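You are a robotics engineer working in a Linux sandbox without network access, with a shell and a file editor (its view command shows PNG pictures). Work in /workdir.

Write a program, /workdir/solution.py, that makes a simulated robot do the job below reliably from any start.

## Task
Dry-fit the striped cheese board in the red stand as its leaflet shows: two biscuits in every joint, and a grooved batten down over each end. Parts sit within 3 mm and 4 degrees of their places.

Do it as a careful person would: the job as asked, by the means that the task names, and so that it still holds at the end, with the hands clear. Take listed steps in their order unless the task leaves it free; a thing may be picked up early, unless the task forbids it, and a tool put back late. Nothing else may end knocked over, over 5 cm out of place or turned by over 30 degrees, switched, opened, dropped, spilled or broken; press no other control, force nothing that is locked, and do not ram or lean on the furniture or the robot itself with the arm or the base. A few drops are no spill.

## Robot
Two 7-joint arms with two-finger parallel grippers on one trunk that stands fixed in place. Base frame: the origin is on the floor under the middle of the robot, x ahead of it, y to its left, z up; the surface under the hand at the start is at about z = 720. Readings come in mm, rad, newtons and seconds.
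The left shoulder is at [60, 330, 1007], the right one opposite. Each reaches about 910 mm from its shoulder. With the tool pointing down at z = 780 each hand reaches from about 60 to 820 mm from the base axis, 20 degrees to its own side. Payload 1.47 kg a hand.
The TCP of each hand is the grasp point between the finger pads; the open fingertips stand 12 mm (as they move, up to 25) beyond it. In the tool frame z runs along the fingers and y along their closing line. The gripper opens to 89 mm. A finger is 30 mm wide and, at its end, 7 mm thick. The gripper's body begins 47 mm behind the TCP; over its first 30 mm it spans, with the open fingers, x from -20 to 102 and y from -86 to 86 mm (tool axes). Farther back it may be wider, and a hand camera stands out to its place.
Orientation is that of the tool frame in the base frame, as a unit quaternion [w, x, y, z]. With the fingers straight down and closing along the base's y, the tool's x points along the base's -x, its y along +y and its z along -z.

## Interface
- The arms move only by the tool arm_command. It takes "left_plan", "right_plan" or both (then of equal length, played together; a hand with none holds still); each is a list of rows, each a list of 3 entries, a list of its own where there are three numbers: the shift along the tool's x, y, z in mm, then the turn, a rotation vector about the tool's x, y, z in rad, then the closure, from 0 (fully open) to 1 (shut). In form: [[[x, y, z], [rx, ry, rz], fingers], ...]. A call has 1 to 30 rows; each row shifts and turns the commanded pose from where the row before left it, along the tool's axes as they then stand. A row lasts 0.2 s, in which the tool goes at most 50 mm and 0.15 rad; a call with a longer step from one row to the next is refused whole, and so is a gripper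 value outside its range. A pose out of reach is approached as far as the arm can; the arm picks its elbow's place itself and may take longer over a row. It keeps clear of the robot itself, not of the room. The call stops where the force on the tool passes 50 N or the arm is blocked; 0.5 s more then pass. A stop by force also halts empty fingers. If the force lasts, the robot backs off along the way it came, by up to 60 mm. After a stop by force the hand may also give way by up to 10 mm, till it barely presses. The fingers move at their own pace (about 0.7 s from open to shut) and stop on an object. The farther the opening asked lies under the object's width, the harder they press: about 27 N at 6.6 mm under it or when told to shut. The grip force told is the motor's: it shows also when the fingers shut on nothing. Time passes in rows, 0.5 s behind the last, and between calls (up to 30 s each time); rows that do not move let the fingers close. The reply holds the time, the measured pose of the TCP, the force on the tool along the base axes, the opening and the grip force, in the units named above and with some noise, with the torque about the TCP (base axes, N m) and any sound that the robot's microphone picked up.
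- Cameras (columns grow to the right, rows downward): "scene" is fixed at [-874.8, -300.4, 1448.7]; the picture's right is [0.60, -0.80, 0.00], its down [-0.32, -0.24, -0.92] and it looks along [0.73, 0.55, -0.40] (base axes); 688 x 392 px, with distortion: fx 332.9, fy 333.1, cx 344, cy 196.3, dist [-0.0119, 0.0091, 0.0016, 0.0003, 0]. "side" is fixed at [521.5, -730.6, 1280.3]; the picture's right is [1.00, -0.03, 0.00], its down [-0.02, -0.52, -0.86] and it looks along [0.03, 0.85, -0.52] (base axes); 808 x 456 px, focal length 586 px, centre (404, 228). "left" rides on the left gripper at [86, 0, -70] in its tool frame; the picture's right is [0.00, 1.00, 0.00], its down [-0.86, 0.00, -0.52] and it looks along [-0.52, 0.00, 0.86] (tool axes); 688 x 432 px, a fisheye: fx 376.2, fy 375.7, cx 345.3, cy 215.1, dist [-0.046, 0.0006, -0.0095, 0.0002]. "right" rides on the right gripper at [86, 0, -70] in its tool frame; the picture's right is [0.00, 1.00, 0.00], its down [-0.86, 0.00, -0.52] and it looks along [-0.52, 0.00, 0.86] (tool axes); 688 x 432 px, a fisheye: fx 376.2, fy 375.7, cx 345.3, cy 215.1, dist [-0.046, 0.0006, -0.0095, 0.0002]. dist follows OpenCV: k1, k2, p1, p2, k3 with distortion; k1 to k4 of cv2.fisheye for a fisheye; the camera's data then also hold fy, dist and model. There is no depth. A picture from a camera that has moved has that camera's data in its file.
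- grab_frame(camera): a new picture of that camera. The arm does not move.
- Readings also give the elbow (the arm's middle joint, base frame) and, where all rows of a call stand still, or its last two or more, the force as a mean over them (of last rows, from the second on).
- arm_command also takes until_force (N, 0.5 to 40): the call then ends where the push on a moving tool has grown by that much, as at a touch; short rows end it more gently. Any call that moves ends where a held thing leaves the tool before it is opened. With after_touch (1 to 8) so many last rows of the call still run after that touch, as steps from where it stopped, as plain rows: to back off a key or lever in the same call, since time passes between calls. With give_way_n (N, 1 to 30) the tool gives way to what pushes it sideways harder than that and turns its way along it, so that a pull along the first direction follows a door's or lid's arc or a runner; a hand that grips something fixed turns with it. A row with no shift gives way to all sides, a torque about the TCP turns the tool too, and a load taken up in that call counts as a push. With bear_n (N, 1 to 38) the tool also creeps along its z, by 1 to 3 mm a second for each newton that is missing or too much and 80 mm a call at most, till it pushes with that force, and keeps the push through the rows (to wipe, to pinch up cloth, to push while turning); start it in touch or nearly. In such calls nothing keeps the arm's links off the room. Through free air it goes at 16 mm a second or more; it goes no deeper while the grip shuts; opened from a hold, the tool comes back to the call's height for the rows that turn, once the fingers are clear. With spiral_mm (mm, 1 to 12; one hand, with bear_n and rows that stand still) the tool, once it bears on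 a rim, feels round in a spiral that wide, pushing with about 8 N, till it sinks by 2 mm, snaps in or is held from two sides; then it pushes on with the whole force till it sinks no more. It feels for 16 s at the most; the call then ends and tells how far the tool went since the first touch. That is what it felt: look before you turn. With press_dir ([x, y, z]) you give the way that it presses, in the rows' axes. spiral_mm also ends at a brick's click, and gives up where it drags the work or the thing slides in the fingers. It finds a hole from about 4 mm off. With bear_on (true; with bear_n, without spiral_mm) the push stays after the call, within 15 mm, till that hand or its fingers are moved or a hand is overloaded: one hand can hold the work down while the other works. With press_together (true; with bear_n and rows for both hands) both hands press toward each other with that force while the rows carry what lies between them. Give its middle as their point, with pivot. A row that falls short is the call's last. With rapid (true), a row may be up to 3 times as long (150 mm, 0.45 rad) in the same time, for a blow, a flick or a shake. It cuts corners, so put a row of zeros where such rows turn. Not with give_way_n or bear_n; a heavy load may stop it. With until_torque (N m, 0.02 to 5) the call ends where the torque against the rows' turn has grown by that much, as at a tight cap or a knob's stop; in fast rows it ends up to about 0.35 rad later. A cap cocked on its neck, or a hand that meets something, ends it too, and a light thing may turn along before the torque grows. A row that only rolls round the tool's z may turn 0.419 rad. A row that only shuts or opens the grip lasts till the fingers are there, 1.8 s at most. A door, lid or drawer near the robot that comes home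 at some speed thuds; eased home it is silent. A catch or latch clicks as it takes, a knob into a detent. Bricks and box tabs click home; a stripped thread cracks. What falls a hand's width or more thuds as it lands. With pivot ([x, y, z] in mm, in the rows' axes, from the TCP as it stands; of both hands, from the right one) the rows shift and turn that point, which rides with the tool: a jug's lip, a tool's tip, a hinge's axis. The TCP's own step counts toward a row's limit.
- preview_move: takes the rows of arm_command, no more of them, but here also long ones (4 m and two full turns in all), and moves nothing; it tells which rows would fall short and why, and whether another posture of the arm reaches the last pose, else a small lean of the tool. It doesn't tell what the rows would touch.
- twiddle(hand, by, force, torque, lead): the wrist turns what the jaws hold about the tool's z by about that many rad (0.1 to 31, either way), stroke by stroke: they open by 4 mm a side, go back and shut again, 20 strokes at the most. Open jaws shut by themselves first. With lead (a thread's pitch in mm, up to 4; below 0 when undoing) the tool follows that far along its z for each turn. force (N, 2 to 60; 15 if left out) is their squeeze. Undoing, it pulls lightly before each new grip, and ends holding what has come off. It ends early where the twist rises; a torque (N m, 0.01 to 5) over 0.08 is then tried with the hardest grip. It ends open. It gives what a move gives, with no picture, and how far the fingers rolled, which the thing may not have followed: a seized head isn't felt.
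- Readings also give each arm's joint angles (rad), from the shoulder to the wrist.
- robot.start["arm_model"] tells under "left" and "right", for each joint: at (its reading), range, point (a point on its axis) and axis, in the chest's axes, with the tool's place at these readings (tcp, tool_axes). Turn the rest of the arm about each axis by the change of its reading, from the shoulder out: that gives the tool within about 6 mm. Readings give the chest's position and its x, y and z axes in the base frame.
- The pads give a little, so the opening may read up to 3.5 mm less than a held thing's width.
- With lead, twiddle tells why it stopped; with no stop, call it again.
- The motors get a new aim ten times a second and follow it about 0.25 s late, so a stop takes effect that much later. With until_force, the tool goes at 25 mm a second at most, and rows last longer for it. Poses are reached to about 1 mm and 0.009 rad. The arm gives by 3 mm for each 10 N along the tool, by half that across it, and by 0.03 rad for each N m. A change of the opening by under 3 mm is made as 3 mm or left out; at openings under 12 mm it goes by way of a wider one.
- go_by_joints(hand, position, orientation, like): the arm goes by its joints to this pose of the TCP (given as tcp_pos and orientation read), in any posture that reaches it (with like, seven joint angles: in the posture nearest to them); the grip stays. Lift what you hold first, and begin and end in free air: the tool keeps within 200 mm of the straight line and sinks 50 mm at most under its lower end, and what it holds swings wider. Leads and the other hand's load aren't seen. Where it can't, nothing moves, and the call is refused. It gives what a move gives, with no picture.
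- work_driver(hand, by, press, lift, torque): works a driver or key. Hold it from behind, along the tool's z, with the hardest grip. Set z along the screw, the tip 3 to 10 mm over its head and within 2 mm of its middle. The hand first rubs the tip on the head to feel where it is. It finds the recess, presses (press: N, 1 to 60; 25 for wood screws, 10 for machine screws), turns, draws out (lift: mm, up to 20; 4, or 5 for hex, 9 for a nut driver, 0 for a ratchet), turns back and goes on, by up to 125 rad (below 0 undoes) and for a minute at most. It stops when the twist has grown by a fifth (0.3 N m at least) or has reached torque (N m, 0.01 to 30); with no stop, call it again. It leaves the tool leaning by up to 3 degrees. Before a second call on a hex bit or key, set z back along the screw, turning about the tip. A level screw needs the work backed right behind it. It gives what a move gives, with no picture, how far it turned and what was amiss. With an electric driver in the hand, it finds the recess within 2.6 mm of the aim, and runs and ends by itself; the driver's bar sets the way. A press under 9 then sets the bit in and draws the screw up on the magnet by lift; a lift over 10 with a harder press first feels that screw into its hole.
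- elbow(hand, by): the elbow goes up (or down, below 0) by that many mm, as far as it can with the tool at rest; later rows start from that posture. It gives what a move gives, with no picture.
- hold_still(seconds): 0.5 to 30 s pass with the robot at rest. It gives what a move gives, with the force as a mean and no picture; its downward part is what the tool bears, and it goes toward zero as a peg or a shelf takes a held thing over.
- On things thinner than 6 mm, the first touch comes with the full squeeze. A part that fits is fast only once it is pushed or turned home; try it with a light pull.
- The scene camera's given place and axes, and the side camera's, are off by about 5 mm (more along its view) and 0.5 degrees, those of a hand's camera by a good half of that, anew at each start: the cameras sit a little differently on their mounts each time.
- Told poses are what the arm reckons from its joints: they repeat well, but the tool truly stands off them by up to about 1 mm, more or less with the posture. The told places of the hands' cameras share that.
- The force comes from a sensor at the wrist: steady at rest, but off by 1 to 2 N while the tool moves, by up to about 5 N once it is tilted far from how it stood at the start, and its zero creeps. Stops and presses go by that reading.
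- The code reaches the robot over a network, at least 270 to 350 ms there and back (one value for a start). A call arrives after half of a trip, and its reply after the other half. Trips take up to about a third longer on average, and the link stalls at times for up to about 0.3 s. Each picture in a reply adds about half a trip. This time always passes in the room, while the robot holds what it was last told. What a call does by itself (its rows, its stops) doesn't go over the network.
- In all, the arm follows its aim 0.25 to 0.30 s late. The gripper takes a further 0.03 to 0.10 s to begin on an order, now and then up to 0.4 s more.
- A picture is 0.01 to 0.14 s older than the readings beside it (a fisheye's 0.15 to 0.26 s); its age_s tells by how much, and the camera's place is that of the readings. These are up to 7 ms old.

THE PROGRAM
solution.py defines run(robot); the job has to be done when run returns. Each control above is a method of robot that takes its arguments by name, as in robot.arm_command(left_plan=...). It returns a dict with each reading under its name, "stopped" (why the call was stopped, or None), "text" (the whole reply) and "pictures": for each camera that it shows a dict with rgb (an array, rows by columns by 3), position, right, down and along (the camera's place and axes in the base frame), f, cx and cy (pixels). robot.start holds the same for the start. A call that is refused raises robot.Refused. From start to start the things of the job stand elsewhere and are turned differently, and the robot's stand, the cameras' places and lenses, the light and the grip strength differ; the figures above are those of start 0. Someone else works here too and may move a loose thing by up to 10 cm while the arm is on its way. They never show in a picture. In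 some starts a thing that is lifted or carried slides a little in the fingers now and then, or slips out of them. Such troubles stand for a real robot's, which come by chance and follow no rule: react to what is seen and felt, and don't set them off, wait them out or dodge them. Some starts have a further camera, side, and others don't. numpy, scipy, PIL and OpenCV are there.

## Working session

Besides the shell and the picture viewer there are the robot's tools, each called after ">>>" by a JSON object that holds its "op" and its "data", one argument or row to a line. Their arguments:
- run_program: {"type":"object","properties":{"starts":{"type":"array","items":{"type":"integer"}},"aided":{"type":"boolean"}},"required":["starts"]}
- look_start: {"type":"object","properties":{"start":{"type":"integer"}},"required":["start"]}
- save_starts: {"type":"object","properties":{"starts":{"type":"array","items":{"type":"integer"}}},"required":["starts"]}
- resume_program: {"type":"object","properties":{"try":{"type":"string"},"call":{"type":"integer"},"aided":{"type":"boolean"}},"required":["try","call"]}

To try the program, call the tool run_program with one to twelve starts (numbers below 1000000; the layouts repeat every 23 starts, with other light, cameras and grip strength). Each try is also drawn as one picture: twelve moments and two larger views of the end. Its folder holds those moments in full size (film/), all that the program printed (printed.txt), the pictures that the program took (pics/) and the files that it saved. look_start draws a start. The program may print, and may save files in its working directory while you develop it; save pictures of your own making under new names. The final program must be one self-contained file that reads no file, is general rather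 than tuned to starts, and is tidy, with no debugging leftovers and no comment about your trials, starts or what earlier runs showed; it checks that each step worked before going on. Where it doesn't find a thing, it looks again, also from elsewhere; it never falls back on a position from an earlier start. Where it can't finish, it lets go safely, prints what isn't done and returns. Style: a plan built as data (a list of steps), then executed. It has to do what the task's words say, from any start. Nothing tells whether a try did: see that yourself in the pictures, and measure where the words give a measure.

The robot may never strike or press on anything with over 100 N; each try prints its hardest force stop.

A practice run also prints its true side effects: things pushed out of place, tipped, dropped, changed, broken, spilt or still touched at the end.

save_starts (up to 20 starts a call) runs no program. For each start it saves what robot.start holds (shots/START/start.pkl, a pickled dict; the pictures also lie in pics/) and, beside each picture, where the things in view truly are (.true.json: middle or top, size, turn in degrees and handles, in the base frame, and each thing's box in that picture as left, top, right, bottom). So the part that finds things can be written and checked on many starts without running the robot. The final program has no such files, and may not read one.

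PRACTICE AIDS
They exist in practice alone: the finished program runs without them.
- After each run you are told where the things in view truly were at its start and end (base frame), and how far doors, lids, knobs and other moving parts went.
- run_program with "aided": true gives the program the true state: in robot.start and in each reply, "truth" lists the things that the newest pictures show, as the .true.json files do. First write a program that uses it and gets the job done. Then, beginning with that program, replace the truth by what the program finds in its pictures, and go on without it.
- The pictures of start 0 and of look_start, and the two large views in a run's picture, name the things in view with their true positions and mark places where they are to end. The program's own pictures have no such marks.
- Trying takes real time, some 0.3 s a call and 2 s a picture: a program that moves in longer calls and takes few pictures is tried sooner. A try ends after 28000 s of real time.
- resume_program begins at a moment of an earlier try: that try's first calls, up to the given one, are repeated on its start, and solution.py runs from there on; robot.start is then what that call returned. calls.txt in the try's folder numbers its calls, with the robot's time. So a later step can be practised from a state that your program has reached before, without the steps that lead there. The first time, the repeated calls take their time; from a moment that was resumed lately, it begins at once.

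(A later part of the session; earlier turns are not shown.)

```bash
cd /workdir && cat src/40_plan.py
```

```text
# ---------------------------------------------------------------- choosing grips

SIDES = [Pose(R=np.round(R)) for R in Rotation.create_group("O").as_matrix()]
BODY_POINTS = np.concatenate([box.points(10.0) for box in BODY[:3]])
FINGER_ROOM = 6.0  # between each open finger and the part
LIFT = 35.0
TIPPED = (0, 8, -8, 15, -15, 22, -22)  # degrees by which the fingers may tip a stave on the bench as they shut
EASED = (0, 1, -1, 2, -2, 3, -3, 4, -4)  # degrees by which a part may be tilted on its way into a joint


@dataclass(eq=False)
class Grip:
    hand: Hand
    tool: Pose  # in the part's axes
    width: float
    depth: float
    cost: float


@dataclass(eq=False)
class Hold:
    """A grip on a part in one pose, which may be tilted from its resting pose for the arm to reach it."""
    grip: Grip
    part: Part
    tilt: float
    lift: float
    cost: float

    def tool(self, height=0.0):
        tool = tilted(self.part, self.tilt) * self.grip.tool
        return tool.shifted(way_up(self.part, tool) * height)

    @property
    def opening(self):
        return self.grip.width + 2 * FINGER_ROOM + self.part.free * STAVE[2] * abs(math.sin(math.radians(self.tilt)))

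    def is_clear(self, obstacles):
        hull = Hull(self.opening)
        return all(self.grip.hand.clearance(self.tool(height), hull, obstacles) >= 0
                   for height in np.linspace(0, self.lift, 4))


def tilted(part, degrees):
    """A part's pose when it is tilted about the edge by which it rests or enters its joint."""
    if not degrees:
        return part.pose
    half, angle = part.kind.shape.half, math.radians(degrees)
    pivot, R = np.array([half[0] - 4.0, 0, -half[2]]), turn(np.eye(3)[part.kind.slack_axis] * angle)
    return part.pose * Pose(pivot - R @ pivot + UP * half[1] * abs(math.sin(angle)), R)


def way_up(part, tool):
    """The direction in which a part is lifted: along the finger pads, unless something guides it."""
    return unit(UP - tool.R[2, 1] * tool.R[:, 1]) if part.free else UP


def body_is_clear(half, tool):
    """Whether the gripper's body keeps off the part that it grips."""
    return Box(Pose(), half).distance(tool.to_base(BODY_POINTS)).min() > 5.0


def side_grips(hands, kind, side, leans, spots):
    """Grips from the side that is the z of this frame, with the camera toward its x."""
    half = np.abs(side.R.T) @ kind.shape.half
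    for (i, lean), (j, (along, depth)) in itertools.product(enumerate(np.radians(leans)), enumerate(spots)):
        R = orientation(0, 0, lean)
        tips = np.array([along, 0, half[2] - depth + FINGER_WIDTH / 2 * abs(math.sin(lean))])
        tool = Pose(tips - FINGER_REACH * R[:, 2], R)
        _, down, ahead = (tool * NOMINAL_MOUNT).to_local(half * [1, 0, 1])
        if body_is_clear(half, tool):
            cost = i + j + 4.0 * (abs(down) > 0.58 * ahead)
            yield from (Grip(hand, side * tool, 2 * half[1], depth, cost) for hand in hands)


def fitting_grips(hands, kind):
    """The grips with which a part can go into the board."""
    return [grip for twin in Part(kind, Pose()).twins() for grip in side_grips(hands, kind, twin, kind.leans, kind.spots)]


def carrying_grips(hands, part):
    """Grips from above on a part as it rests."""
    grips = []
    for side in SIDES:
        half = np.abs(side.R.T) @ part.kind.shape.half
        if (part.pose * side).R[2, 2] > 0.7 and half[1] < 20.0:
            spots = [(-share * half[0], min(19.0, 2 * half[2] - 2.0)) for share in ((0, 0.35, 0.7) if half[0] > 50 else (0,))]
            grips += side_grips(hands, part.kind, side, (25, 12, 38, 0), spots)
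    return grips


def rescue_grips(hands, part):
    """Grips from above on a part that lies anyhow. A leaning tool takes it with the lower corners of its pads."""
    half, upward, grips = part.kind.shape.half, part.pose.R[2], []
    length = half * (half > 50)
    for across in (*np.eye(3), *-np.eye(3)):
        width, slope = 2 * abs(across @ half), across @ upward
        if width > 60 or abs(slope) > 0.6:
            continue
        up = unit(upward - slope * across)
        shares = (0, 0.35, -0.35, 0.65, -0.65) if length.any() else (0,)
        for share, degrees, below in itertools.product(shares, (0, 15, -15, 30, -30, 45, -45), (6.0, 0.0)):
            lean = math.radians(degrees)
            R = np.column_stack([np.cross(across, up), across, up]) @ orientation(0, 0, lean)
            inset = min(FINGER_WIDTH / 2, (below / 2 + 1.2) / (abs(math.sin(lean)) + 1e-9))
            beyond = (below - inset * abs(math.sin(lean))) / math.cos(lean)
            tool = Pose(share * length, R) * Pose([np.sign(lean) * (FINGER_WIDTH / 2 - inset), 0, beyond - finger_reach(width)])
            if body_is_clear(half, tool):
                cost = abs(degrees) / (30.0 if below else 8.0) + 2.0 * abs(share) + 2.0 * (below == 0)
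                grips += [Grip(hand, tool, width, below, cost) for hand in hands]
    return grips


def holds(grips, parts, tilts, lift):
    """The ways in which these grips reach a part in one of these poses, straight up from it too; cheapest first."""
    found = []
    for part, tilt in itertools.product(parts, tilts):
        pose = tilted(part, tilt)
        for grip in grips:
            hand, tool = grip.hand, pose * grip.tool
            if tool.R[2, 2] < -0.3:
                stretch = max(hand.stretch(tool), hand.stretch(tool.shifted(way_up(part, tool) * lift)))
                if stretch <= MOST_STRETCH:
                    twist = abs(math.remainder(tool.yaw + 0.8 * hand.mirror, math.tau))
                    across = -hand.mirror * tool.p[1] / 200.0
                    strain = max(0.0, stretch - EASY_STRETCH) / 5.0 + max(0.0, twist - 1.0) + max(0.0, across)
                    found.append(Hold(grip, part, tilt, lift, strain + abs(tilt) * (0.25 if part.free else 3.0)))
    return sorted(found, key=lambda hold: hold.cost)


def taking_holds(grips, part):
    on_edge = part.kind.slack_axis == 0 and not part.fallen
    return holds(grips, [part], (TIPPED if part.free else EASED) if on_edge else (0,), LIFT)


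def fitting_holds(grips, place):
    return holds(grips, [Part(place.kind, pose) for pose in place.twins()], EASED, place.kind.travel + 6.0)


@dataclass
class Transfer:
    take: Hold
    put: Hold

    @property
    def cost(self):
        return self.take.grip.cost + self.take.cost + self.put.cost


def cheapest_transfer(takes, puts, obstacles):
    """The cheapest pair of holds with the same grip that both keep clear."""
    by_grip, clear = {}, functools.cache(lambda hold: hold.is_clear(obstacles))
    for put in puts:
        by_grip.setdefault(put.grip, []).append(put)
    transfers = [Transfer(take, put) for take in takes for put in by_grip.get(take.grip, ())]
    return next((t for t in sorted(transfers, key=lambda t: t.cost) if clear(t.take) and clear(t.put)), None)


def plan_fitting(hands, part, place, obstacles):
    """How one hand brings a part from where it is to its place in the board, if any can."""
    grips = fitting_grips(hands, part.kind)
    return cheapest_transfer(taking_holds(grips, part), fitting_holds(grips, place), obstacles)


class Room:
    """How far each place on the bare bench is from anything else."""

    def __init__(self, bare, obstacles):
        free = bare & ~np.any([box.distance(PlanView.grid(box.pose.p[2])) < 0 for box in obstacles], axis=0)
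        self.map = distance_transform_edt(free) * PlanView.PITCH

    def round(self, outlines):
        """The least room round each outline of points."""
        return map_coordinates(self.map, ((outlines[..., :2] - PlanView.place(0, 0)) / PlanView.PITCH).T, order=0).min(0)

    def spots(self, part):
        """Places where a part could stand, or a fallen one lie, each with the room round it."""
        rest = laid_level(part.kind.shape, Pose(R=part.pose.R if part.fallen else None), BENCH_Z)
        outline = part.kind.shape.box(rest).points(20.0)
        nudges = np.array(list(itertools.product(range(0, 40, 10), range(0, 50, 10), [0])))
        for yaw, *corner in itertools.product(np.radians(range(0, 360, 30)), range(500, 680, 40), range(-300, 450, 50), [0]):
            rooms = self.round((corner + nudges)[:, None] + outline @ turn(UP * yaw).T)
            if rooms.max() > 16.0:
                yield Part(part.kind, Pose.level(corner + nudges[rooms.argmax()], yaw) * rest, True, part.fallen), rooms.max()


def best_grips(candidates, obstacles, count=3):
    """A few cheap, clear holds for each hand and way round."""
    groups = {}
    for hold in sorted(candidates, key=lambda hold: hold.grip.cost + hold.cost):
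        group = groups.setdefault((hold.grip.hand, *np.sign(np.round(hold.grip.tool.R[:, 1]))), {})
        if len(group) < count and hold.grip not in group and hold.is_clear(obstacles):
            group[hold.grip] = hold
    return [hold for group in groups.values() for hold in group.values()]


def plan_setting_aside(takes, place, spots, hands, obstacles, later_obstacles):
    """How a part gets to one of these spots on the bench, from where it can later go to its place."""
    fits = best_grips(fitting_holds(fitting_grips(hands, place.kind), place), later_obstacles)
    options = []
    for spot, room in spots:
        downs = [Transfer(take, put) for take in takes for put in holds([take.grip], [spot], (0,), LIFT)]
        ups = [Transfer(take, fit) for fit in fits for take in holds([fit.grip], [spot], (0,), LIFT)]
        if downs and ups:
            down, up = min(downs, key=lambda t: t.cost), min(ups, key=lambda t: t.cost)
            options.append((down.cost + up.cost + max(0.0, 60.0 - room) / 8.0, down, up))
    return next((down for _, down, up in sorted(options, key=lambda option: option[0])
                 if down.put.is_clear(obstacles) and up.take.is_clear(later_obstacles)), None)


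def plan_laying_out(takes, spots, obstacles):
    """How a fallen part gets to a roomy spot between the hands."""
    transfers = [(take.grip.cost + take.cost + put.cost + abs(spot.pose.p[1]) / 40.0 + max(0.0, 70.0 - room) / 6.0, Transfer(take, put))
                 for spot, room in spots for take in takes for put in holds([take.grip], [spot], (0,), LIFT)]
    return next((transfer for _, transfer in sorted(transfers, key=lambda t: t[0]) if transfer.put.is_clear(obstacles)), None)


def plan_drag(hands, part, room, obstacles):
    """How shut fingers slide a fallen part straight to where it has more room: their hold and the shift."""
    half = part.kind.shape.half
    spine = part.pose.to_base(np.outer(np.linspace(-0.9, 0.9, 7), half * (half > 50)))
    gaps = [min(box.distance(spine).min(), np.median(half)) - 1.5 for box in obstacles]
    shifts = []
    for yaw in 2 * ALL_YAWS[::2]:
        for shift in np.outer(np.arange(6.0, 200.0, 6.0), [math.cos(yaw), math.sin(yaw), 0]):
            if any(box.distance(spine + shift).min() < gap for box, gap in zip(obstacles, gaps)) or part.pose.p[0] + shift[0] < 530:
                break
            far = np.linalg.norm(part.pose.p + shift - MEETING_POINTS[0])
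            shifts.append((far / 8.0 + np.linalg.norm(shift) / 10.0 - min(room.round((spine + shift)[None])[0], 60.0), shift))
    top = part.pose.p + UP * np.min(half / (np.abs(part.pose.R[2]) + 1e-9))
    grips = []
    for azimuth, lean in itertools.product(2 * ALL_YAWS[::5], np.radians([20, 35, 50])):
        tool = Pose(top, orientation(azimuth, 0, lean)) * Pose([FINGER_WIDTH / 2, 0, -FINGER_REACH])
        grips += [Grip(hand, part.pose.inverse() * tool, -2 * FINGER_ROOM, 0.0, lean) for hand in hands]
    presses, hull = best_grips(holds(grips, [part], (0,), LIFT), obstacles, 2), Hull(0.0)
    for _, shift in sorted((s for s in shifts if np.linalg.norm(s[1]) > 20), key=lambda s: s[0])[:150]:
        for press in sorted(presses, key=lambda press: press.cost + press.grip.cost):
            hand, tools = press.grip.hand, [press.tool().shifted(shift * share) for share in np.linspace(1, 0, 10)]
            if all(hand.stretch(tool) <= MOST_STRETCH and hand.clearance(tool, hull, obstacles) >= 0 for tool in tools):
                return press, shift
    return None


# ---------------------------------------------------------------- passing a part from hand to hand

MEETING_POINTS = [(560, 0, 880), (540, 0, 950), (520, 0, 1020)]
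MEETING_TURNS = [(0, -25, 0), (0, -5, 0), (0, -45, 0), (0, -25, 30), (0, -25, -30)]  # degrees about x, y and z
RUN_UP = 45.0


@dataclass
class Handover:
    take: Hold  # of the giving hand
    meeting: Pose  # of the part
    put: Hold  # of the other hand


def backed_off(tool, by=RUN_UP):
    return tool * Pose([0, 0, -by])


def can_meet(giving, taking):
    """Whether two grips on one part leave room for each other, coming and going."""
    if not -0.8 < giving.tool.R[:, 2] @ taking.tool.R[:, 2] < 0.45:
        return False
    hull = Hull(taking.width + 2 * FINGER_ROOM)
    boxes = [box.grown(8.0) for box in BODY] + finger_boxes(giving.width) + finger_boxes(giving.width + 2 * FINGER_ROOM)
    for giver, taker in ((0, 0), (0, RUN_UP / 2), (RUN_UP / 2, 0)):
        points = backed_off(giving.tool, giver).to_local(backed_off(taking.tool, taker).to_base(hull.points))
        if any(np.any(box.distance(points) < hull.room + 2.0) for box in boxes):
            return False
    return True


def meeting_poses(giving, taking):
    """Poses of a part in which each hand comes from its own side, and the taking hand's camera looks down."""
    a, b = giving.tool.R[:, 2], taking.tool.R[:, 2]
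    level = Rotation.align_vectors([-UP, [0, taking.hand.mirror, 0]], [a + b, a - b])[0]
    for point, degrees in itertools.product(MEETING_POINTS, MEETING_TURNS):
        R = (Rotation.from_euler("xyz", degrees, degrees=True) * level).as_matrix()
        if (R @ taking.tool.R @ NOMINAL_MOUNT.R)[2, 2] < -0.3:
            yield Pose(point - R @ (giving.tool.p + taking.tool.p) / 2, R)


def plan_handover(takes, place, hands, obstacles):
    """How a part gets from one of these holds into the other hand, in a grip with which that hand can fit it."""
    fits = best_grips(fitting_holds(fitting_grips(hands, place.kind), place), obstacles)
    pairs = [Transfer(take, fit) for take in takes for fit in fits if take.grip.hand is not fit.grip.hand]
    for pair in sorted(pairs, key=lambda pair: pair.cost + pair.put.grip.cost):
        grips = pair.take.grip, pair.put.grip
        for meeting in meeting_poses(*grips) if can_meet(*grips) else ():
            if all(grip.hand.can_take(meeting * grip.tool, Part(place.kind, grip.tool.inverse()), obstacles) for grip in grips):
                return Handover(pair.take, meeting, pair.put)
    return None
```

```bash
cd /workdir && sed -n 1,330p src/50_job.py
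```

```text
# ---------------------------------------------------------------- the job

# Where the hands look from: x, y, z and lean in degrees. The later rounds are for what the first doesn't show.
SURVEY_ROUNDS = [{"left": [(580, 400, 1020, 42), (580, 170, 1020, 42)], "right": [(580, -350, 1020, 42), (580, -120, 1020, 42)]},
                 {"left": [(690, 330, 1010, 36), (520, 60, 980, 30)], "right": [(690, -250, 1040, 36), (520, -250, 980, 30)]}]
STUDY_ANGLES = [(0, 55), (26, 35), (0, 15), (-26, 35)]  # pitch and lean in degrees
SIDE_STEP = np.array([-45.0, 0.0, 0.0])  # toward the robot, to see past a held part
SEARCH = [(0, across) for across in (0, 0.9, -0.9, 1.8, -1.8, 2.7, -2.7)]  # along and across the board
BATTEN_SEARCH = (*SEARCH[:3], (1.2, 0), (-1.2, 0), *SEARCH[3:5], (1.2, 1), (1.2, -1))
SEATED = 5.5  # a part that misses its joint stops twice as high
BATTEN_STAND_OFF = 2.5
FOLLOW = 0.4  # the share of its offset across the board that a stave passes on to the next
TOLERANCE = {STAVE_SHAPE: 1.6, BISCUIT_SHAPE: 2.3, BATTEN_SHAPE: 2.2}  # beyond which a part is set right
LIKE_ENOUGH = 0.6
DRAG_PRESS = 1.5  # mm by which the arm is made to give, for about 5 N
ATTEMPTS = 8


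def eased(hand, part):
    """The tool pose that brings the held part to this pose, tilted no more than the arm's reach asks for."""
    tools = [tilted(part, tilt) * hand.load.pose.inverse() for tilt in EASED]
    return next((tool for tool in tools if hand.stretch(tool) <= MOST_STRETCH), min(tools, key=hand.stretch))


def present_hold(hand):
    """The hold that a hand has on its load."""
    return Hold(Grip(hand, hand.load.pose.inverse(), hand.grip_width, hand.origin.grip.depth, 0.0), hand.held(), 0, 0.0, 0.0)


def looking_at(hand, R, point, distance):
    """The tool pose of this orientation from which the camera looks straight at a point."""
    camera = Pose(R=R) * hand.mount
    return Pose(point - camera.to_base([0, 0, distance]), R)


class Job:
    def __init__(self, robot):
        self.hands = [Hand(robot, side) for side in ("left", "right")]
        self.steps = leaflet_steps()
        self.stand, self.rack, self.holder = None, None, None
        self.bare = np.zeros((len(PlanView.X), len(PlanView.Y)), bool)
        self.loose = []
        self.fitted = {}  # for each step done, its part as seen, in the stand's axes
        self.put_in = {}  # for each step whose part has gone in, the hold by which it did
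        self.doubts = []  # the places at which a part that seemed to stand upright could not be taken
        self.active = None

    # The scene

    def board(self, without=None):
        """The parts that have been put in."""
        return [self.fitted.get(step, step.part).carried(self.stand) for step in self.put_in if step is not without]

    def open_steps(self):
        return [step for step in self.steps if step not in self.fitted]

    def fixtures(self):
        return [box for box in (self.stand and STAND_SHAPE.box(self.stand), self.rack, self.holder) if box]

    def obstacles(self, without=None):
        """Everything on the bench but a loose part or that of a step."""
        return self.fixtures() + [part.box for part in self.loose + self.board(without) if part is not without]

    def wooden(self, without=None):
        """The wooden things whose places are known."""
        return [part.box for part in self.loose + self.board() if part is not without]

    def stray_wood(self, views, without=None, covers=()):
        return StrayWood(views, [*self.wooden(without), *covers] + [self.holder] * bool(self.holder))

    def use(self, hand):
        """Makes room for this hand."""
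        self.active = hand
        for other in self.hands:
            if other is not hand and other.miss(other.rest) > 20.0:
                other.retire(self.obstacles() + hand.boxes())

    def get_ready(self):
        for hand in self.hands:
            hand.retire(self.obstacles())

    def overview(self, hand, stations):
        """Views of the bench from above. The first ones also show where the camera sits on the hand."""
        self.use(hand)
        hand.open(FULL_OPENING)
        shots = []
        for *point, lean in stations:
            hand.travel(Pose(point, orientation(0, 0, math.radians(lean))), self.obstacles())
            shots.append((hand.picture(), hand.tool))
        if hand.mount is NOMINAL_MOUNT:
            mount, share = calibrate_mount([picture for picture, _ in shots])
            if share < 0.5:
                raise Mishap(f"the {hand.side} camera does not show the fingers clearly")
            hand.mount = mount
            hand.bench = PlanView(hand.view(*shots[-1])).bench
        return [hand.view(*shot).behind([part.box for part in self.board()]) for shot in shots]

    def missing(self):
        """The kinds of the parts that are neither fitted nor known on the bench, largest first."""
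        kinds = Counter(step.part.kind for step in self.open_steps()) - Counter(part.kind for part in self.loose)
        return sorted(kinds.elements(), key=lambda kind: -kind.shape.half.prod())

    def survey(self):
        """Finds the stand and the parts that are not in it yet. If any is missing, it looks again from elsewhere, and
        then for parts that have fallen."""
        views, found = [], []
        for stations in SURVEY_ROUNDS:
            for hand in sorted(self.hands, key=lambda hand: hand is not self.active):
                views += self.overview(hand, stations[hand.side])
            survey = Survey(views)
            self.bare |= survey.bare
            self.stand, self.rack = self.stand or survey.stand(), self.rack or survey.rack()
            if self.stand and self.rack:
                self.loose = found
                found += [part for part in survey.parts(self.missing(), self.rack, self.holder, self.wooden())
                          if sum(part.box.distance(point) < 5.0 for point in self.doubts) < 2]
                if not self.missing():
                    break
        if not (self.stand and self.rack):
            raise Mishap("the stand or the biscuit rack is not to be seen")
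        self.holder = self.holder or holder_of([part for part in self.loose if part.kind is GROOVED_BATTEN])
        for kind in self.missing():
            pose, likeness = self.stray_wood(views).find(kind.shape, self.bench_area())
            if likeness > LIKE_ENOUGH:
                self.loose.append(Part(kind, pose, free=True, fallen=True))
        for part in self.loose:
            self.bare |= (part.free and not part.fallen) & (part.box.distance(PlanView.grid(part.pose.p[2])) < 30)

    def bench_area(self):
        """Where on the plan a part may lie."""
        area = cv2.morphologyEx(self.bare.astype(np.uint8), cv2.MORPH_CLOSE, np.ones((41, 41), np.uint8)) > 0
        fixtures = np.any([box.distance(PlanView.grid(box.pose.p[2])) < 30 for box in self.fixtures()], axis=0)
        return (area | fixtures) & (PlanView.X < FARTHEST_X)[:, None]

    def take_bearings(self, hand):
        """Looks closely at the stand, whose height is known, to learn how far the hand's readings are off in height."""
        self.use(hand)
        hand.open(STAVE[1], wait=False)
        R = orientation(-hand.mirror * math.pi / 2, 0, math.radians(38))
        view = hand.look_from(looking_at(hand, R, self.stand.p, 250.0), self.obstacles())
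        pose, share = locate([view.behind([part.box for part in self.loose])], STAND_SHAPE, self.stand,
                             [8, 6, 5, 0, 0, 0.015], [3, 3, 3, 0.004, 0.004, 0.008], BENCH_Z + STAND[2] - 6.0)
        if share < 0.5:
            raise Mishap("the stand is not to be seen clearly")
        hand.allow_for(pose.p[2] - self.stand.p[2])
        self.stand = squared(pose, self.stand.p[2])

    def recover(self):
        """After a mishap: empties the hand, draws it back and finds all parts anew."""
        self.clear_hand()
        self.survey()

    def clear_hand(self):
        hand = self.active
        if hand and hand.load:
            self.put_back(hand)
        elif hand:
            hand.open(hand.opening + 2 * FINGER_ROOM if hand.closure == 1.0 and hand.opening > 1.0 else hand.opening)
            hand.play([hand.within_reach(hand.aim.raised(70.0))], 20.0)

    # Taking a part

    def sight(self, view, part):
        """Where a resting part is in a close picture."""
        if part.kind is GROOVED_BATTEN:
            return locate_standing_batten([view], part.pose.p, 6.0)
        shift = (min(25.0, part.kind.shape.half[0] / 3), 7.0, 7.0)
        return locate_resting([view], part.kind.shape, part.pose, shift, 0.08, part.floor)

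    def look_before_taking(self, hold):
        """Looks at the part from above its grip, and tells whether it is near enough to where it was thought to be."""
        hand, part = hold.grip.hand, hold.part
        self.use(hand)
        hand.open(hold.opening, wait=False)
        top = part.pose.p + UP * (part.box.corners()[:, 2].max() - part.pose.p[2])
        distance = 205.0 if part.kind.shape is STAVE_SHAPE else 165.0
        view = hand.look_from(looking_at(hand, hold.tool().R, top, distance), self.obstacles(), [hold.tool(LIFT), hold.tool()])
        pose, share = self.sight(view, part)
        if share < 0.45:
            raise Mishap(f"the {part.kind.name} is not where it was seen")
        turned, part.pose = np.linalg.norm(turn_between(part.pose.R, pose.R)), squared(pose, part.pose.p[2])
        return turned < 0.15

    def is_still_there(self, hold, strict):
        """Goes over the part and makes sure that nobody has moved it meanwhile."""
        hand, part = hold.grip.hand, hold.part
        hand.travel(hold.tool(hold.grip.depth + 8.0), self.obstacles())
        pose, share = locate_resting([hand.view()], part.kind.shape, part.pose, 5.0, 0.04, part.floor, whole=strict)
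        return share > (0.42 if strict else 0.3) and np.linalg.norm((pose.p - part.pose.p)[:2]) < 4.0

    def take(self, hold):
        """Grips the part from above it and lifts it."""
        hand, part = hold.grip.hand, hold.part
        self.grasp(hold)
        self.loose.remove(part)
        hand.origin = hold
        hand.play([hand.aim.shifted(way_up(part, hand.aim) * hold.lift)], 12.0)

    def grasp(self, hold):
        hand, part = hold.grip.hand, hold.part
        thin = part.fallen and hold.grip.depth < 1.0  # the fingertips then go down till they touch
        if hand.feel(hold.tool(-4.0 * thin), 4.0 if thin else 5.0) and not (thin and hand.miss(hold.tool(-3.0)) < 6.0):
            raise Mishap(f"the {hand.side} hand met something on its way down to the {part.kind.name}")
        hand.shut(Part(part.kind, tilted(part, hold.tilt)), hold.grip.width)

    def fetch(self, part, plan):
        """Plans a transfer of a part, looks at the part, plans again if need be, and takes it."""
        try:
            for looks in range(4):
                transfer = plan()
                if transfer is None:
                    return None
                if self.look_before_taking(transfer.take) and self.is_still_there(transfer.take, strict=looks < 2):
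                    self.take(transfer.take)
                    return transfer
            raise Mishap(f"the looks at the {part.kind.name} disagree")
        except Mishap:
            self.doubts += [part.pose.p] * (part in self.loose)
            raise

    def let_go(self, hand, depth):
        hand.open(hand.grip_width + 2 * FINGER_ROOM)
        hand.play([hand.aim.raised(depth + 12.0)], 20.0)

    # Setting a part aside

    def obstacles_at(self, step, without):
        """What will be in the way when it is this step's turn."""
        earlier = self.steps[:self.steps.index(step)]
        due = {other.part.kind for other in earlier} - {other.part.kind for other in self.steps[len(earlier):]}
        return (self.fixtures() + [other.part.carried(self.stand).box.grown([0, 6, 0]) for other in earlier]
                + [part.box for part in self.loose if part is not without and part.kind not in due])

    def plan_aside(self, takes, part, step):
        obstacles = self.obstacles(part)
        return plan_setting_aside(takes, step.part.carried(self.stand), Room(self.bare, obstacles).spots(Part(part.kind, part.pose)),
                                  self.hands, obstacles, self.obstacles_at(step, part))

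    def set_aside(self, part, step):
        """Stands a part on the bench where it can be taken up for its step."""
        def plan():
            grips = fitting_grips(self.hands, part.kind) + carrying_grips(self.hands, part)
            return self.plan_aside(best_grips(taking_holds(grips, part), self.obstacles(part)), part, step)

        transfer = self.fetch(part, plan)
        return transfer and self.set_down(transfer.put)

    def set_down(self, hold, height=15.0):
        hand, spot = hold.grip.hand, hold.part
        tool = tilted(spot, hold.tilt) * hand.load.pose.inverse()
        hand.travel(tool.raised(height), self.obstacles(), [tool])
        hand.feel(tool.raised(-6.0), 3.0, 2.0)
        moved = Part(spot.kind, squared(hand.held().pose, spot.pose.p[2]), True, spot.fallen)
        self.loose.append(moved)
        self.let_go(hand, hold.grip.depth)
        return moved

    def put_back(self, hand):
        """Puts a held biscuit back in the rack, and another part on the bench."""
        hold, kind = hand.origin, hand.load.kind
        self.use(hand)
        hand.play([hand.within_reach(hand.aim.raised(min(kind.travel + 20.0, 1100.0 - hand.aim.p[2])))], 12.0)
        if kind is OVAL_BISCUIT and not hold.part.fallen:
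            hand.travel(eased(hand, Part(kind, hold.part.pose.raised(30.0))), self.obstacles())
            self.search(hand, hold.part, 26.0, SEARCH)
            return self.let_go(hand, hold.grip.depth)
        step = next(step for step in self.open_steps() if step.part.kind is kind)
        transfer = self.plan_aside([present_hold(hand)], hand.load, step)
        if transfer is None and not hold.part.free:
            raise Mishap(f"there is no room to put the {kind.name} down")
        self.set_down(transfer.put if transfer else hold, 45.0)

    def stave_steps(self):
        """Each loose stave with the step that it is meant for: of two alike, the harder one to get goes first."""
        pairs, left = [], sorted(self.loose, key=lambda part: -part.pose.p[0])
        for step in self.steps:
            part = next((part for part in left if part.kind is step.part.kind), None)
            if step not in self.fitted and part and part.kind.shape is STAVE_SHAPE:
                pairs.append((part, step))
                left.remove(part)
        return pairs

    def bring_out_staves(self):
        """Moves the staves that the rising board would shut in."""
        for part, step in self.stave_steps()[1:]:
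            if not (part.fallen or plan_fitting(self.hands, part, step.part.carried(self.stand), self.obstacles_at(step, part))):
                self.set_aside(part, step)

    # Getting a fallen part back

    def study(self, part):
        """Locates a fallen part by looking at it closely from several sides."""
        hand = min(self.hands, key=lambda hand: np.linalg.norm(hand.shoulder - part.pose.p))
        self.use(hand)
        hand.open(FULL_OPENING, wait=False)
        shape, azimuth, views = part.kind.shape, math.atan2(*(part.pose.p - hand.shoulder)[1::-1]), []
        for pitch, lean in np.radians(STUDY_ANGLES):
            tool = looking_at(hand, orientation(azimuth, pitch, lean), part.pose.p, 130.0 + shape.half.max())
            with contextlib.suppress(Mishap):
                views.append(hand.look_from(tool, self.obstacles()))
        wood = self.stray_wood(views, part)
        pose, likeness = wood.find(shape, self.bench_area()) if len(views) > 1 else (None, 0.0)
        if likeness < LIKE_ENOUGH:
            raise Mishap(f"the fallen {part.kind.name} is not to be seen clearly")
        part.pose = pose = wood.sharpened(shape, pose)
        for z in BENCH_Z + np.array([0.0, RACK[2], STAND[2]]):
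            level = laid_level(shape, pose, z)
            if np.linalg.norm(shape.box(level).corners() - shape.box(pose).corners(), axis=1).max() < 5.0:
                part.pose = squared(locate_resting(views, shape, level, 3.0, 0.03, z + 1.0)[0], level.p[2])

    def pick_up(self, hold):
        hand = hold.grip.hand
        self.use(hand)
        hand.open(hold.opening, wait=False)
        hand.travel(hold.tool(LIFT), self.obstacles(), [hold.tool()])
        self.take(hold)

    def drag(self, hold, shift):
        """Sets the fingertips on a part and slides it along."""
        hand, part = hold.grip.hand, hold.part
        self.use(hand)
        hand.open(0.0, wait=False)
        hand.travel(hold.tool(LIFT), self.obstacles(), [hold.tool(), hold.tool().shifted(shift)])
        if hand.feel(hold.tool(-8.0), 3.0):
            start = hand.aim.raised(-DRAG_PRESS)
            hand.play([start])
            hand.feel(start.shifted(shift), 15.0, 8.0)
            part.pose = part.pose.shifted((hand.tool.p - start.p) * [1, 1, 0])
        hand.play([hand.within_reach(hand.aim.raised(LIFT))], 12.0)
```

```bash
cd /workdir && sed -n 331,800p src/50_job.py
```

```text
    def retrieve(self, part, place):
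        """Picks a fallen part up and passes it to the other hand. Where it lies badly for that, it is first laid
        between the hands or slid into the open. Returns the hold by which it can be fitted."""
        for _ in range(5):
            self.study(part)
            obstacles = self.obstacles(part)
            takes = best_grips(taking_holds(rescue_grips(self.hands, part), part), obstacles, 8)
            if handover := plan_handover(takes, place, self.hands, self.obstacles()):
                self.pick_up(handover.take)
                return self.pass_on(handover.take.grip.hand, place)
            room = Room(self.bare, obstacles)
            if transfer := plan_laying_out(takes, room.spots(part), obstacles):
                self.pick_up(transfer.take)
                part = self.set_down(transfer.put)
            elif slide := plan_drag(self.hands, part, room, obstacles):
                self.drag(*slide)
            else:
                break
        raise Mishap(f"no hand can pick the fallen {part.kind.name} up")

    def see_offered(self, giver, grip):
        """The other hand looks twice at the part in this one. Tells whether it is the way round that was assumed."""
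        taker, part = grip.hand, giver.held()
        taker.open(grip.width + 2 * FINGER_ROOM, wait=False)
        tool, views = part.pose * grip.tool, []
        outward = tool.R[:, 2] + giver.tool.R[:, 2]
        for R in (turn(0.35 * unit(np.cross(tool.R[:, 2], -outward))) @ tool.R, tool.R):
            looking = looking_at(taker, R, tool.p, 150.0 + 0.5 * part.kind.shape.half.max())
            views.append(taker.look_from(looking, self.obstacles() + giver.boxes(), [tool]))
        fingers = [box.carried(giver.tool) for box in finger_boxes(giver.opening)]
        wood = self.stray_wood(views, covers=fingers)
        part.pose = wood.sharpened(part.kind.shape, wood.fit(part.kind.shape, part.pose, 4.0)[0])
        if wood.likeness(part.kind.shape, part.pose) < LIKE_ENOUGH / 2:
            raise Mishap(f"the {part.kind.name} is not seen in the {giver.side} hand")
        pose = right_way_round(wood.views, part)
        giver.load.pose = giver.tool.inverse() * pose
        return np.linalg.norm(turn_between(pose.R, part.pose.R)) < 1.0

    def take_over(self, giver, grip):
        """The other hand grips the part that this one offers. Whichever is left without it draws back."""
        taker, part = grip.hand, giver.held()
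        tool = part.pose * grip.tool
        taker.travel(backed_off(tool), self.obstacles() + giver.boxes(), [tool])
        try:
            if taker.feel(tool, 5.0):
                raise Mishap(f"the {taker.side} hand met something on its way to the {part.kind.name}")
            taker.shut(part, grip.width)
            taker.origin = Hold(grip, Part(part.kind, part.pose, fallen=True), 0, 0.0, 0.0)
        finally:
            empty, self.active = (giver, taker) if taker.load else (taker, giver)
            empty.open((giver.grip_width if taker.load else grip.width) + 2 * FINGER_ROOM)
            empty.play([backed_off(empty.aim)], 12.0)
        self.use(taker)

    def pass_on(self, giver, place):
        """Passes the held part to the other hand. Returns the hold by which that one can fit it."""
        for _ in range(3):
            self.use(giver)
            held = present_hold(giver)
            handover = plan_handover([held], place, self.hands, self.obstacles())
            if handover is None:
                break
            giver.travel(handover.meeting * held.grip.tool, self.obstacles())
            if self.see_offered(giver, handover.put.grip):
                self.take_over(giver, handover.put.grip)
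                return handover.put
        raise Mishap(f"the {place.kind.name} could not be passed from hand to hand")

    # Fitting a part

    def stand_in(self, view):
        """The stand's pose as this picture shows it."""
        view = view.behind([part.box for part in self.board()])
        pose, share = locate_top([view], STAND_SHAPE, self.stand, (7.0, 4.0, 0.0), 0.015, whole=False)
        return squared(pose, self.stand.p[2]) if share > 0.4 else self.stand

    def seat_in(self, view, step):
        """The stand's axes as the joint for this step has them in this picture. A biscuit goes by the stave under it;
        a stave does so in part, to keep the board from wandering off the stand's middle."""
        staves = [part.pose for part in self.fitted.values() if part.kind.shape is STAVE_SHAPE]
        if not staves or step.part.kind is GROOVED_BATTEN:
            return self.stand_in(view)
        top, expected = staves[-1], self.stand * staves[-1]
        pose, share = locate_top([view], STAVE_SHAPE, expected, 5.0, 0.025, whole=False)
        if share < 0.4:
            raise Mishap("the board is not to be seen clearly")
        follow = 1.0 if step.part.kind is OVAL_BISCUIT else FOLLOW
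        return squared(pose, expected.p[2]) * top.inverse() * Pose.level([0, follow * top.p[1], 0], follow * top.yaw)

    def take_aim(self, hold, step):
        """Looks at the held part and the board together. Returns the part at its place, as seen."""
        hand, kind, pose = hold.grip.hand, hold.part.kind, hold.part.pose
        beside = SIDE_STEP + UP * (kind.travel + 14.0)
        if kind is OVAL_BISCUIT:
            back = -hold.tool().R[:, 2] @ self.stand.R[:, 0]
            beside = UP * 55.0 + self.stand.R[:, 0] * (math.copysign(SLOT_OFFSET, back) - step.part.pose.p[0])
        way_in = [eased(hand, Part(kind, pose.raised(height))) for height in np.linspace(kind.travel + 4.0, 0, 3)]
        view = hand.look_from(pose.shifted(beside) * hand.load.pose.inverse(), self.obstacles(), way_in)
        expected = hand.held().pose
        seen, share = locate_held(view, kind.shape, expected)
        if share > 0.4:
            hand.load.pose = between_pads(hand.tool.inverse() * seen)
        if share <= 0.4 or (kind is GROOVED_BATTEN and np.linalg.norm(seen.p - expected.p) > 4.0):
            raise Mishap(f"the {kind.name} has slid in the fingers")
        return hold.part.carried(self.seat_in(view.behind([hand.held().box.grown(1.5)]), step) * self.stand.inverse())

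    def lower(self, hand, goal, start, end, force):
        """Lowers the held part, feeling its way, between two heights over a pose. Returns the height it got to."""
        hand.settle(eased(hand, Part(goal.kind, goal.pose.raised(start))), UP)
        hand.feel(eased(hand, Part(goal.kind, goal.pose.raised(end))), force, 2.0 if start - end < 30 else 5.0)
        return hand.held().pose.p[2] - goal.pose.p[2]

    def search(self, hand, goal, start, nudges):
        """Lowers the held part onto a pose, and tries a little beside it while it stops short."""
        for along, across in nudges:
            height = self.lower(hand, Part(goal.kind, goal.pose * Pose([along, across, 0])), start, -6.0, goal.kind.push)
            if height < SEATED:
                return True
            start = min(start, height + 5.0)
        return False

    def seat(self, hand, goal):
        """Puts the held part into its joint. A batten slides down a little off the board and closes up at the foot."""
        kind, start = goal.kind, goal.kind.travel + 4.0
        if kind is not GROOVED_BATTEN:
            return self.search(hand, goal, start, SEARCH)
        foot = POCKET_DEPTH + 4.0
        for k, (_, across) in enumerate(SEARCH):
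            off = Part(kind, goal.pose * Pose([-BATTEN_STAND_OFF - 0.5 * k, across, 0]))
            height = self.lower(hand, off, start, foot, kind.push)
            if height < foot + 3.0:
                return self.search(hand, goal, foot, BATTEN_SEARCH)
            start = height + 5.0
        return False

    def see_fitted(self, step, aside):
        """Looks at a part that has been put in. Returns its pose and its place as seen, or None."""
        hold = self.put_in[step]
        hand, kind, meant = hold.grip.hand, hold.part.kind, hold.part
        top = meant.pose.raised(kind.shape.half[2]).p
        tool = looking_at(hand, hold.tool().R, top, 215.0 if kind.shape is STAVE_SHAPE else 170.0)
        view = hand.look_from(tool.shifted(SIDE_STEP * aside), self.obstacles())
        axes = self.seat_in(view.behind([meant.box]), step) if kind is OVAL_BISCUIT else self.stand_in(view)
        place = axes * self.stand.inverse() * meant.pose
        if kind is OVAL_BISCUIT:
            pose, share = locate([view], kind.shape, place, [4, 0.6, 0, 0, 0, 0], [3, 0.4, 0.7, 0.02, 0.02, 0.004], place.p[2] - 1.0)
        else:
            pose, share = locate_top([view], kind.shape, place, (8.0, 4.0, 4.0), 0.03)
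        return (squared(pose, place.p[2]), place) if share > 0.4 else None

    def check(self, step):
        """Makes sure that a part sits in its place, and sets it right where two looks show that it doesn't."""
        hold, kind = self.put_in[step], step.part.kind
        self.use(hold.grip.hand)
        hold.grip.hand.open(hold.grip.width + 2 * FINGER_ROOM, wait=False)
        for tries_left in (2, 1, 0):
            looks = []
            for aside in (2.0, 1.0, 1.5) if kind is OVAL_BISCUIT else (0.0, 1.0, 0.5):
                look = self.see_fitted(step, aside) if len(looks) < 2 else None
                if look:
                    seen, place = look
                    offset, twist = (seen.p - place.p) @ self.stand.R, turn_between(place.R, seen.R)
                    if abs(offset[0]) < (TOLERANCE[kind.shape] if tries_left else 3.0):
                        self.fitted[step] = Part(kind, Pose(step.part.pose.p + offset, turn(twist) @ step.part.pose.R))
                        return
                    looks.append((Part(kind, seen), offset[0]))
            if not looks or not tries_left:
                break
            self.set_right(step, *looks[0])
        raise Mishap(f"the {kind.name} is not seen in its place")

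    def set_right(self, step, part, offset):
        """Takes hold of a part in the board again and moves it back along the board by its offset."""
        hold = Hold(self.put_in[step].grip, part, self.put_in[step].tilt, 0.0, 0.0)
        hand = hold.grip.hand
        hand.travel(hold.tool(hold.grip.depth + 8.0), self.obstacles(step))
        self.grasp(hold)
        hand.play([hand.aim.raised(4.0)])
        self.lower(hand, Part(part.kind, part.pose.shifted(-offset * self.stand.R[:, 0])), 4.0, -6.0, part.kind.push)
        self.let_go(hand, hold.grip.depth)

    def fetch_for(self, step):
        """Gets a part for this step into a hand that can fit it."""
        kind, place = step.part.kind, step.part.carried(self.stand)
        parts = [part for part in self.loose if part.kind is kind]
        parts.sort(key=lambda part: part.pose.p[0] * (1 if kind is GROOVED_BATTEN else -1))
        if not parts:
            raise Mishap(f"no {kind.name} is to be seen")
        for part in parts:
            if part.fallen:
                return self.retrieve(part, place)
        transfer = None
        for part in parts:
            transfer = transfer or self.fetch(part, lambda: plan_fitting(self.hands, part, place, self.obstacles(part)))
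        if transfer is None:
            part = self.set_aside(parts[0], step)
            transfer = part and self.fetch(part, lambda: plan_fitting(self.hands, part, place, self.obstacles(part)))
        if transfer is None:
            raise Mishap(f"no hand can fit the {kind.name}")
        return transfer.put

    def insert(self, step):
        """Fetches a part for this step and puts it in."""
        if step.part.kind.shape is STAVE_SHAPE:
            self.bring_out_staves()
        hold = self.fetch_for(step)
        hand, kind = hold.grip.hand, step.part.kind
        for _ in range(2):
            goal = self.take_aim(hold, step)
            if self.seat(hand, goal):
                self.put_in[step] = hold
                return self.let_go(hand, hold.grip.depth)
            hand.play([eased(hand, Part(kind, goal.pose.raised(kind.travel + 10.0)))], 12.0)
        raise Mishap(f"the {kind.name} does not go in")

    def fit(self, step):
        """Does a step and checks it. A part that went in counts as fallen out again if none is missing on the bench."""
        kind = step.part.kind
        if [part.kind for part in self.loose].count(kind) == [other.part.kind for other in self.open_steps()].count(kind):
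            self.put_in.pop(step, None)
        if step not in self.put_in:
            self.insert(step)
        self.check(step)


def run(robot):
    job = Job(robot)
    plan = [("bring the hands to the bench", job.get_ready),
            ("find the parts", job.survey),
            *[(f"take the {hand.side} hand's bearings", functools.partial(job.take_bearings, hand)) for hand in job.hands[::-1]],
            *[(f"fit {step.name}", functools.partial(job.fit, step)) for step in job.steps],
            ("see that the first batten has stayed in its place", functools.partial(job.check, job.steps[-2])),
            ("take the hands away", job.get_ready)]
    for done, (name, action) in enumerate(plan):
        for attempt in range(ATTEMPTS):
            try:
                if attempt:
                    job.recover()
                action()
                break
            except (Mishap, robot.Refused) as trouble:
                print(f"{name}: {trouble}")
        else:
            for last_action in (job.clear_hand, job.get_ready):
                with contextlib.suppress(Mishap, robot.Refused):
                    last_action()
            print("Not done: " + "; ".join(name for name, _ in plan[done:]))
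            return
    print("The board is dry-fitted.")
```

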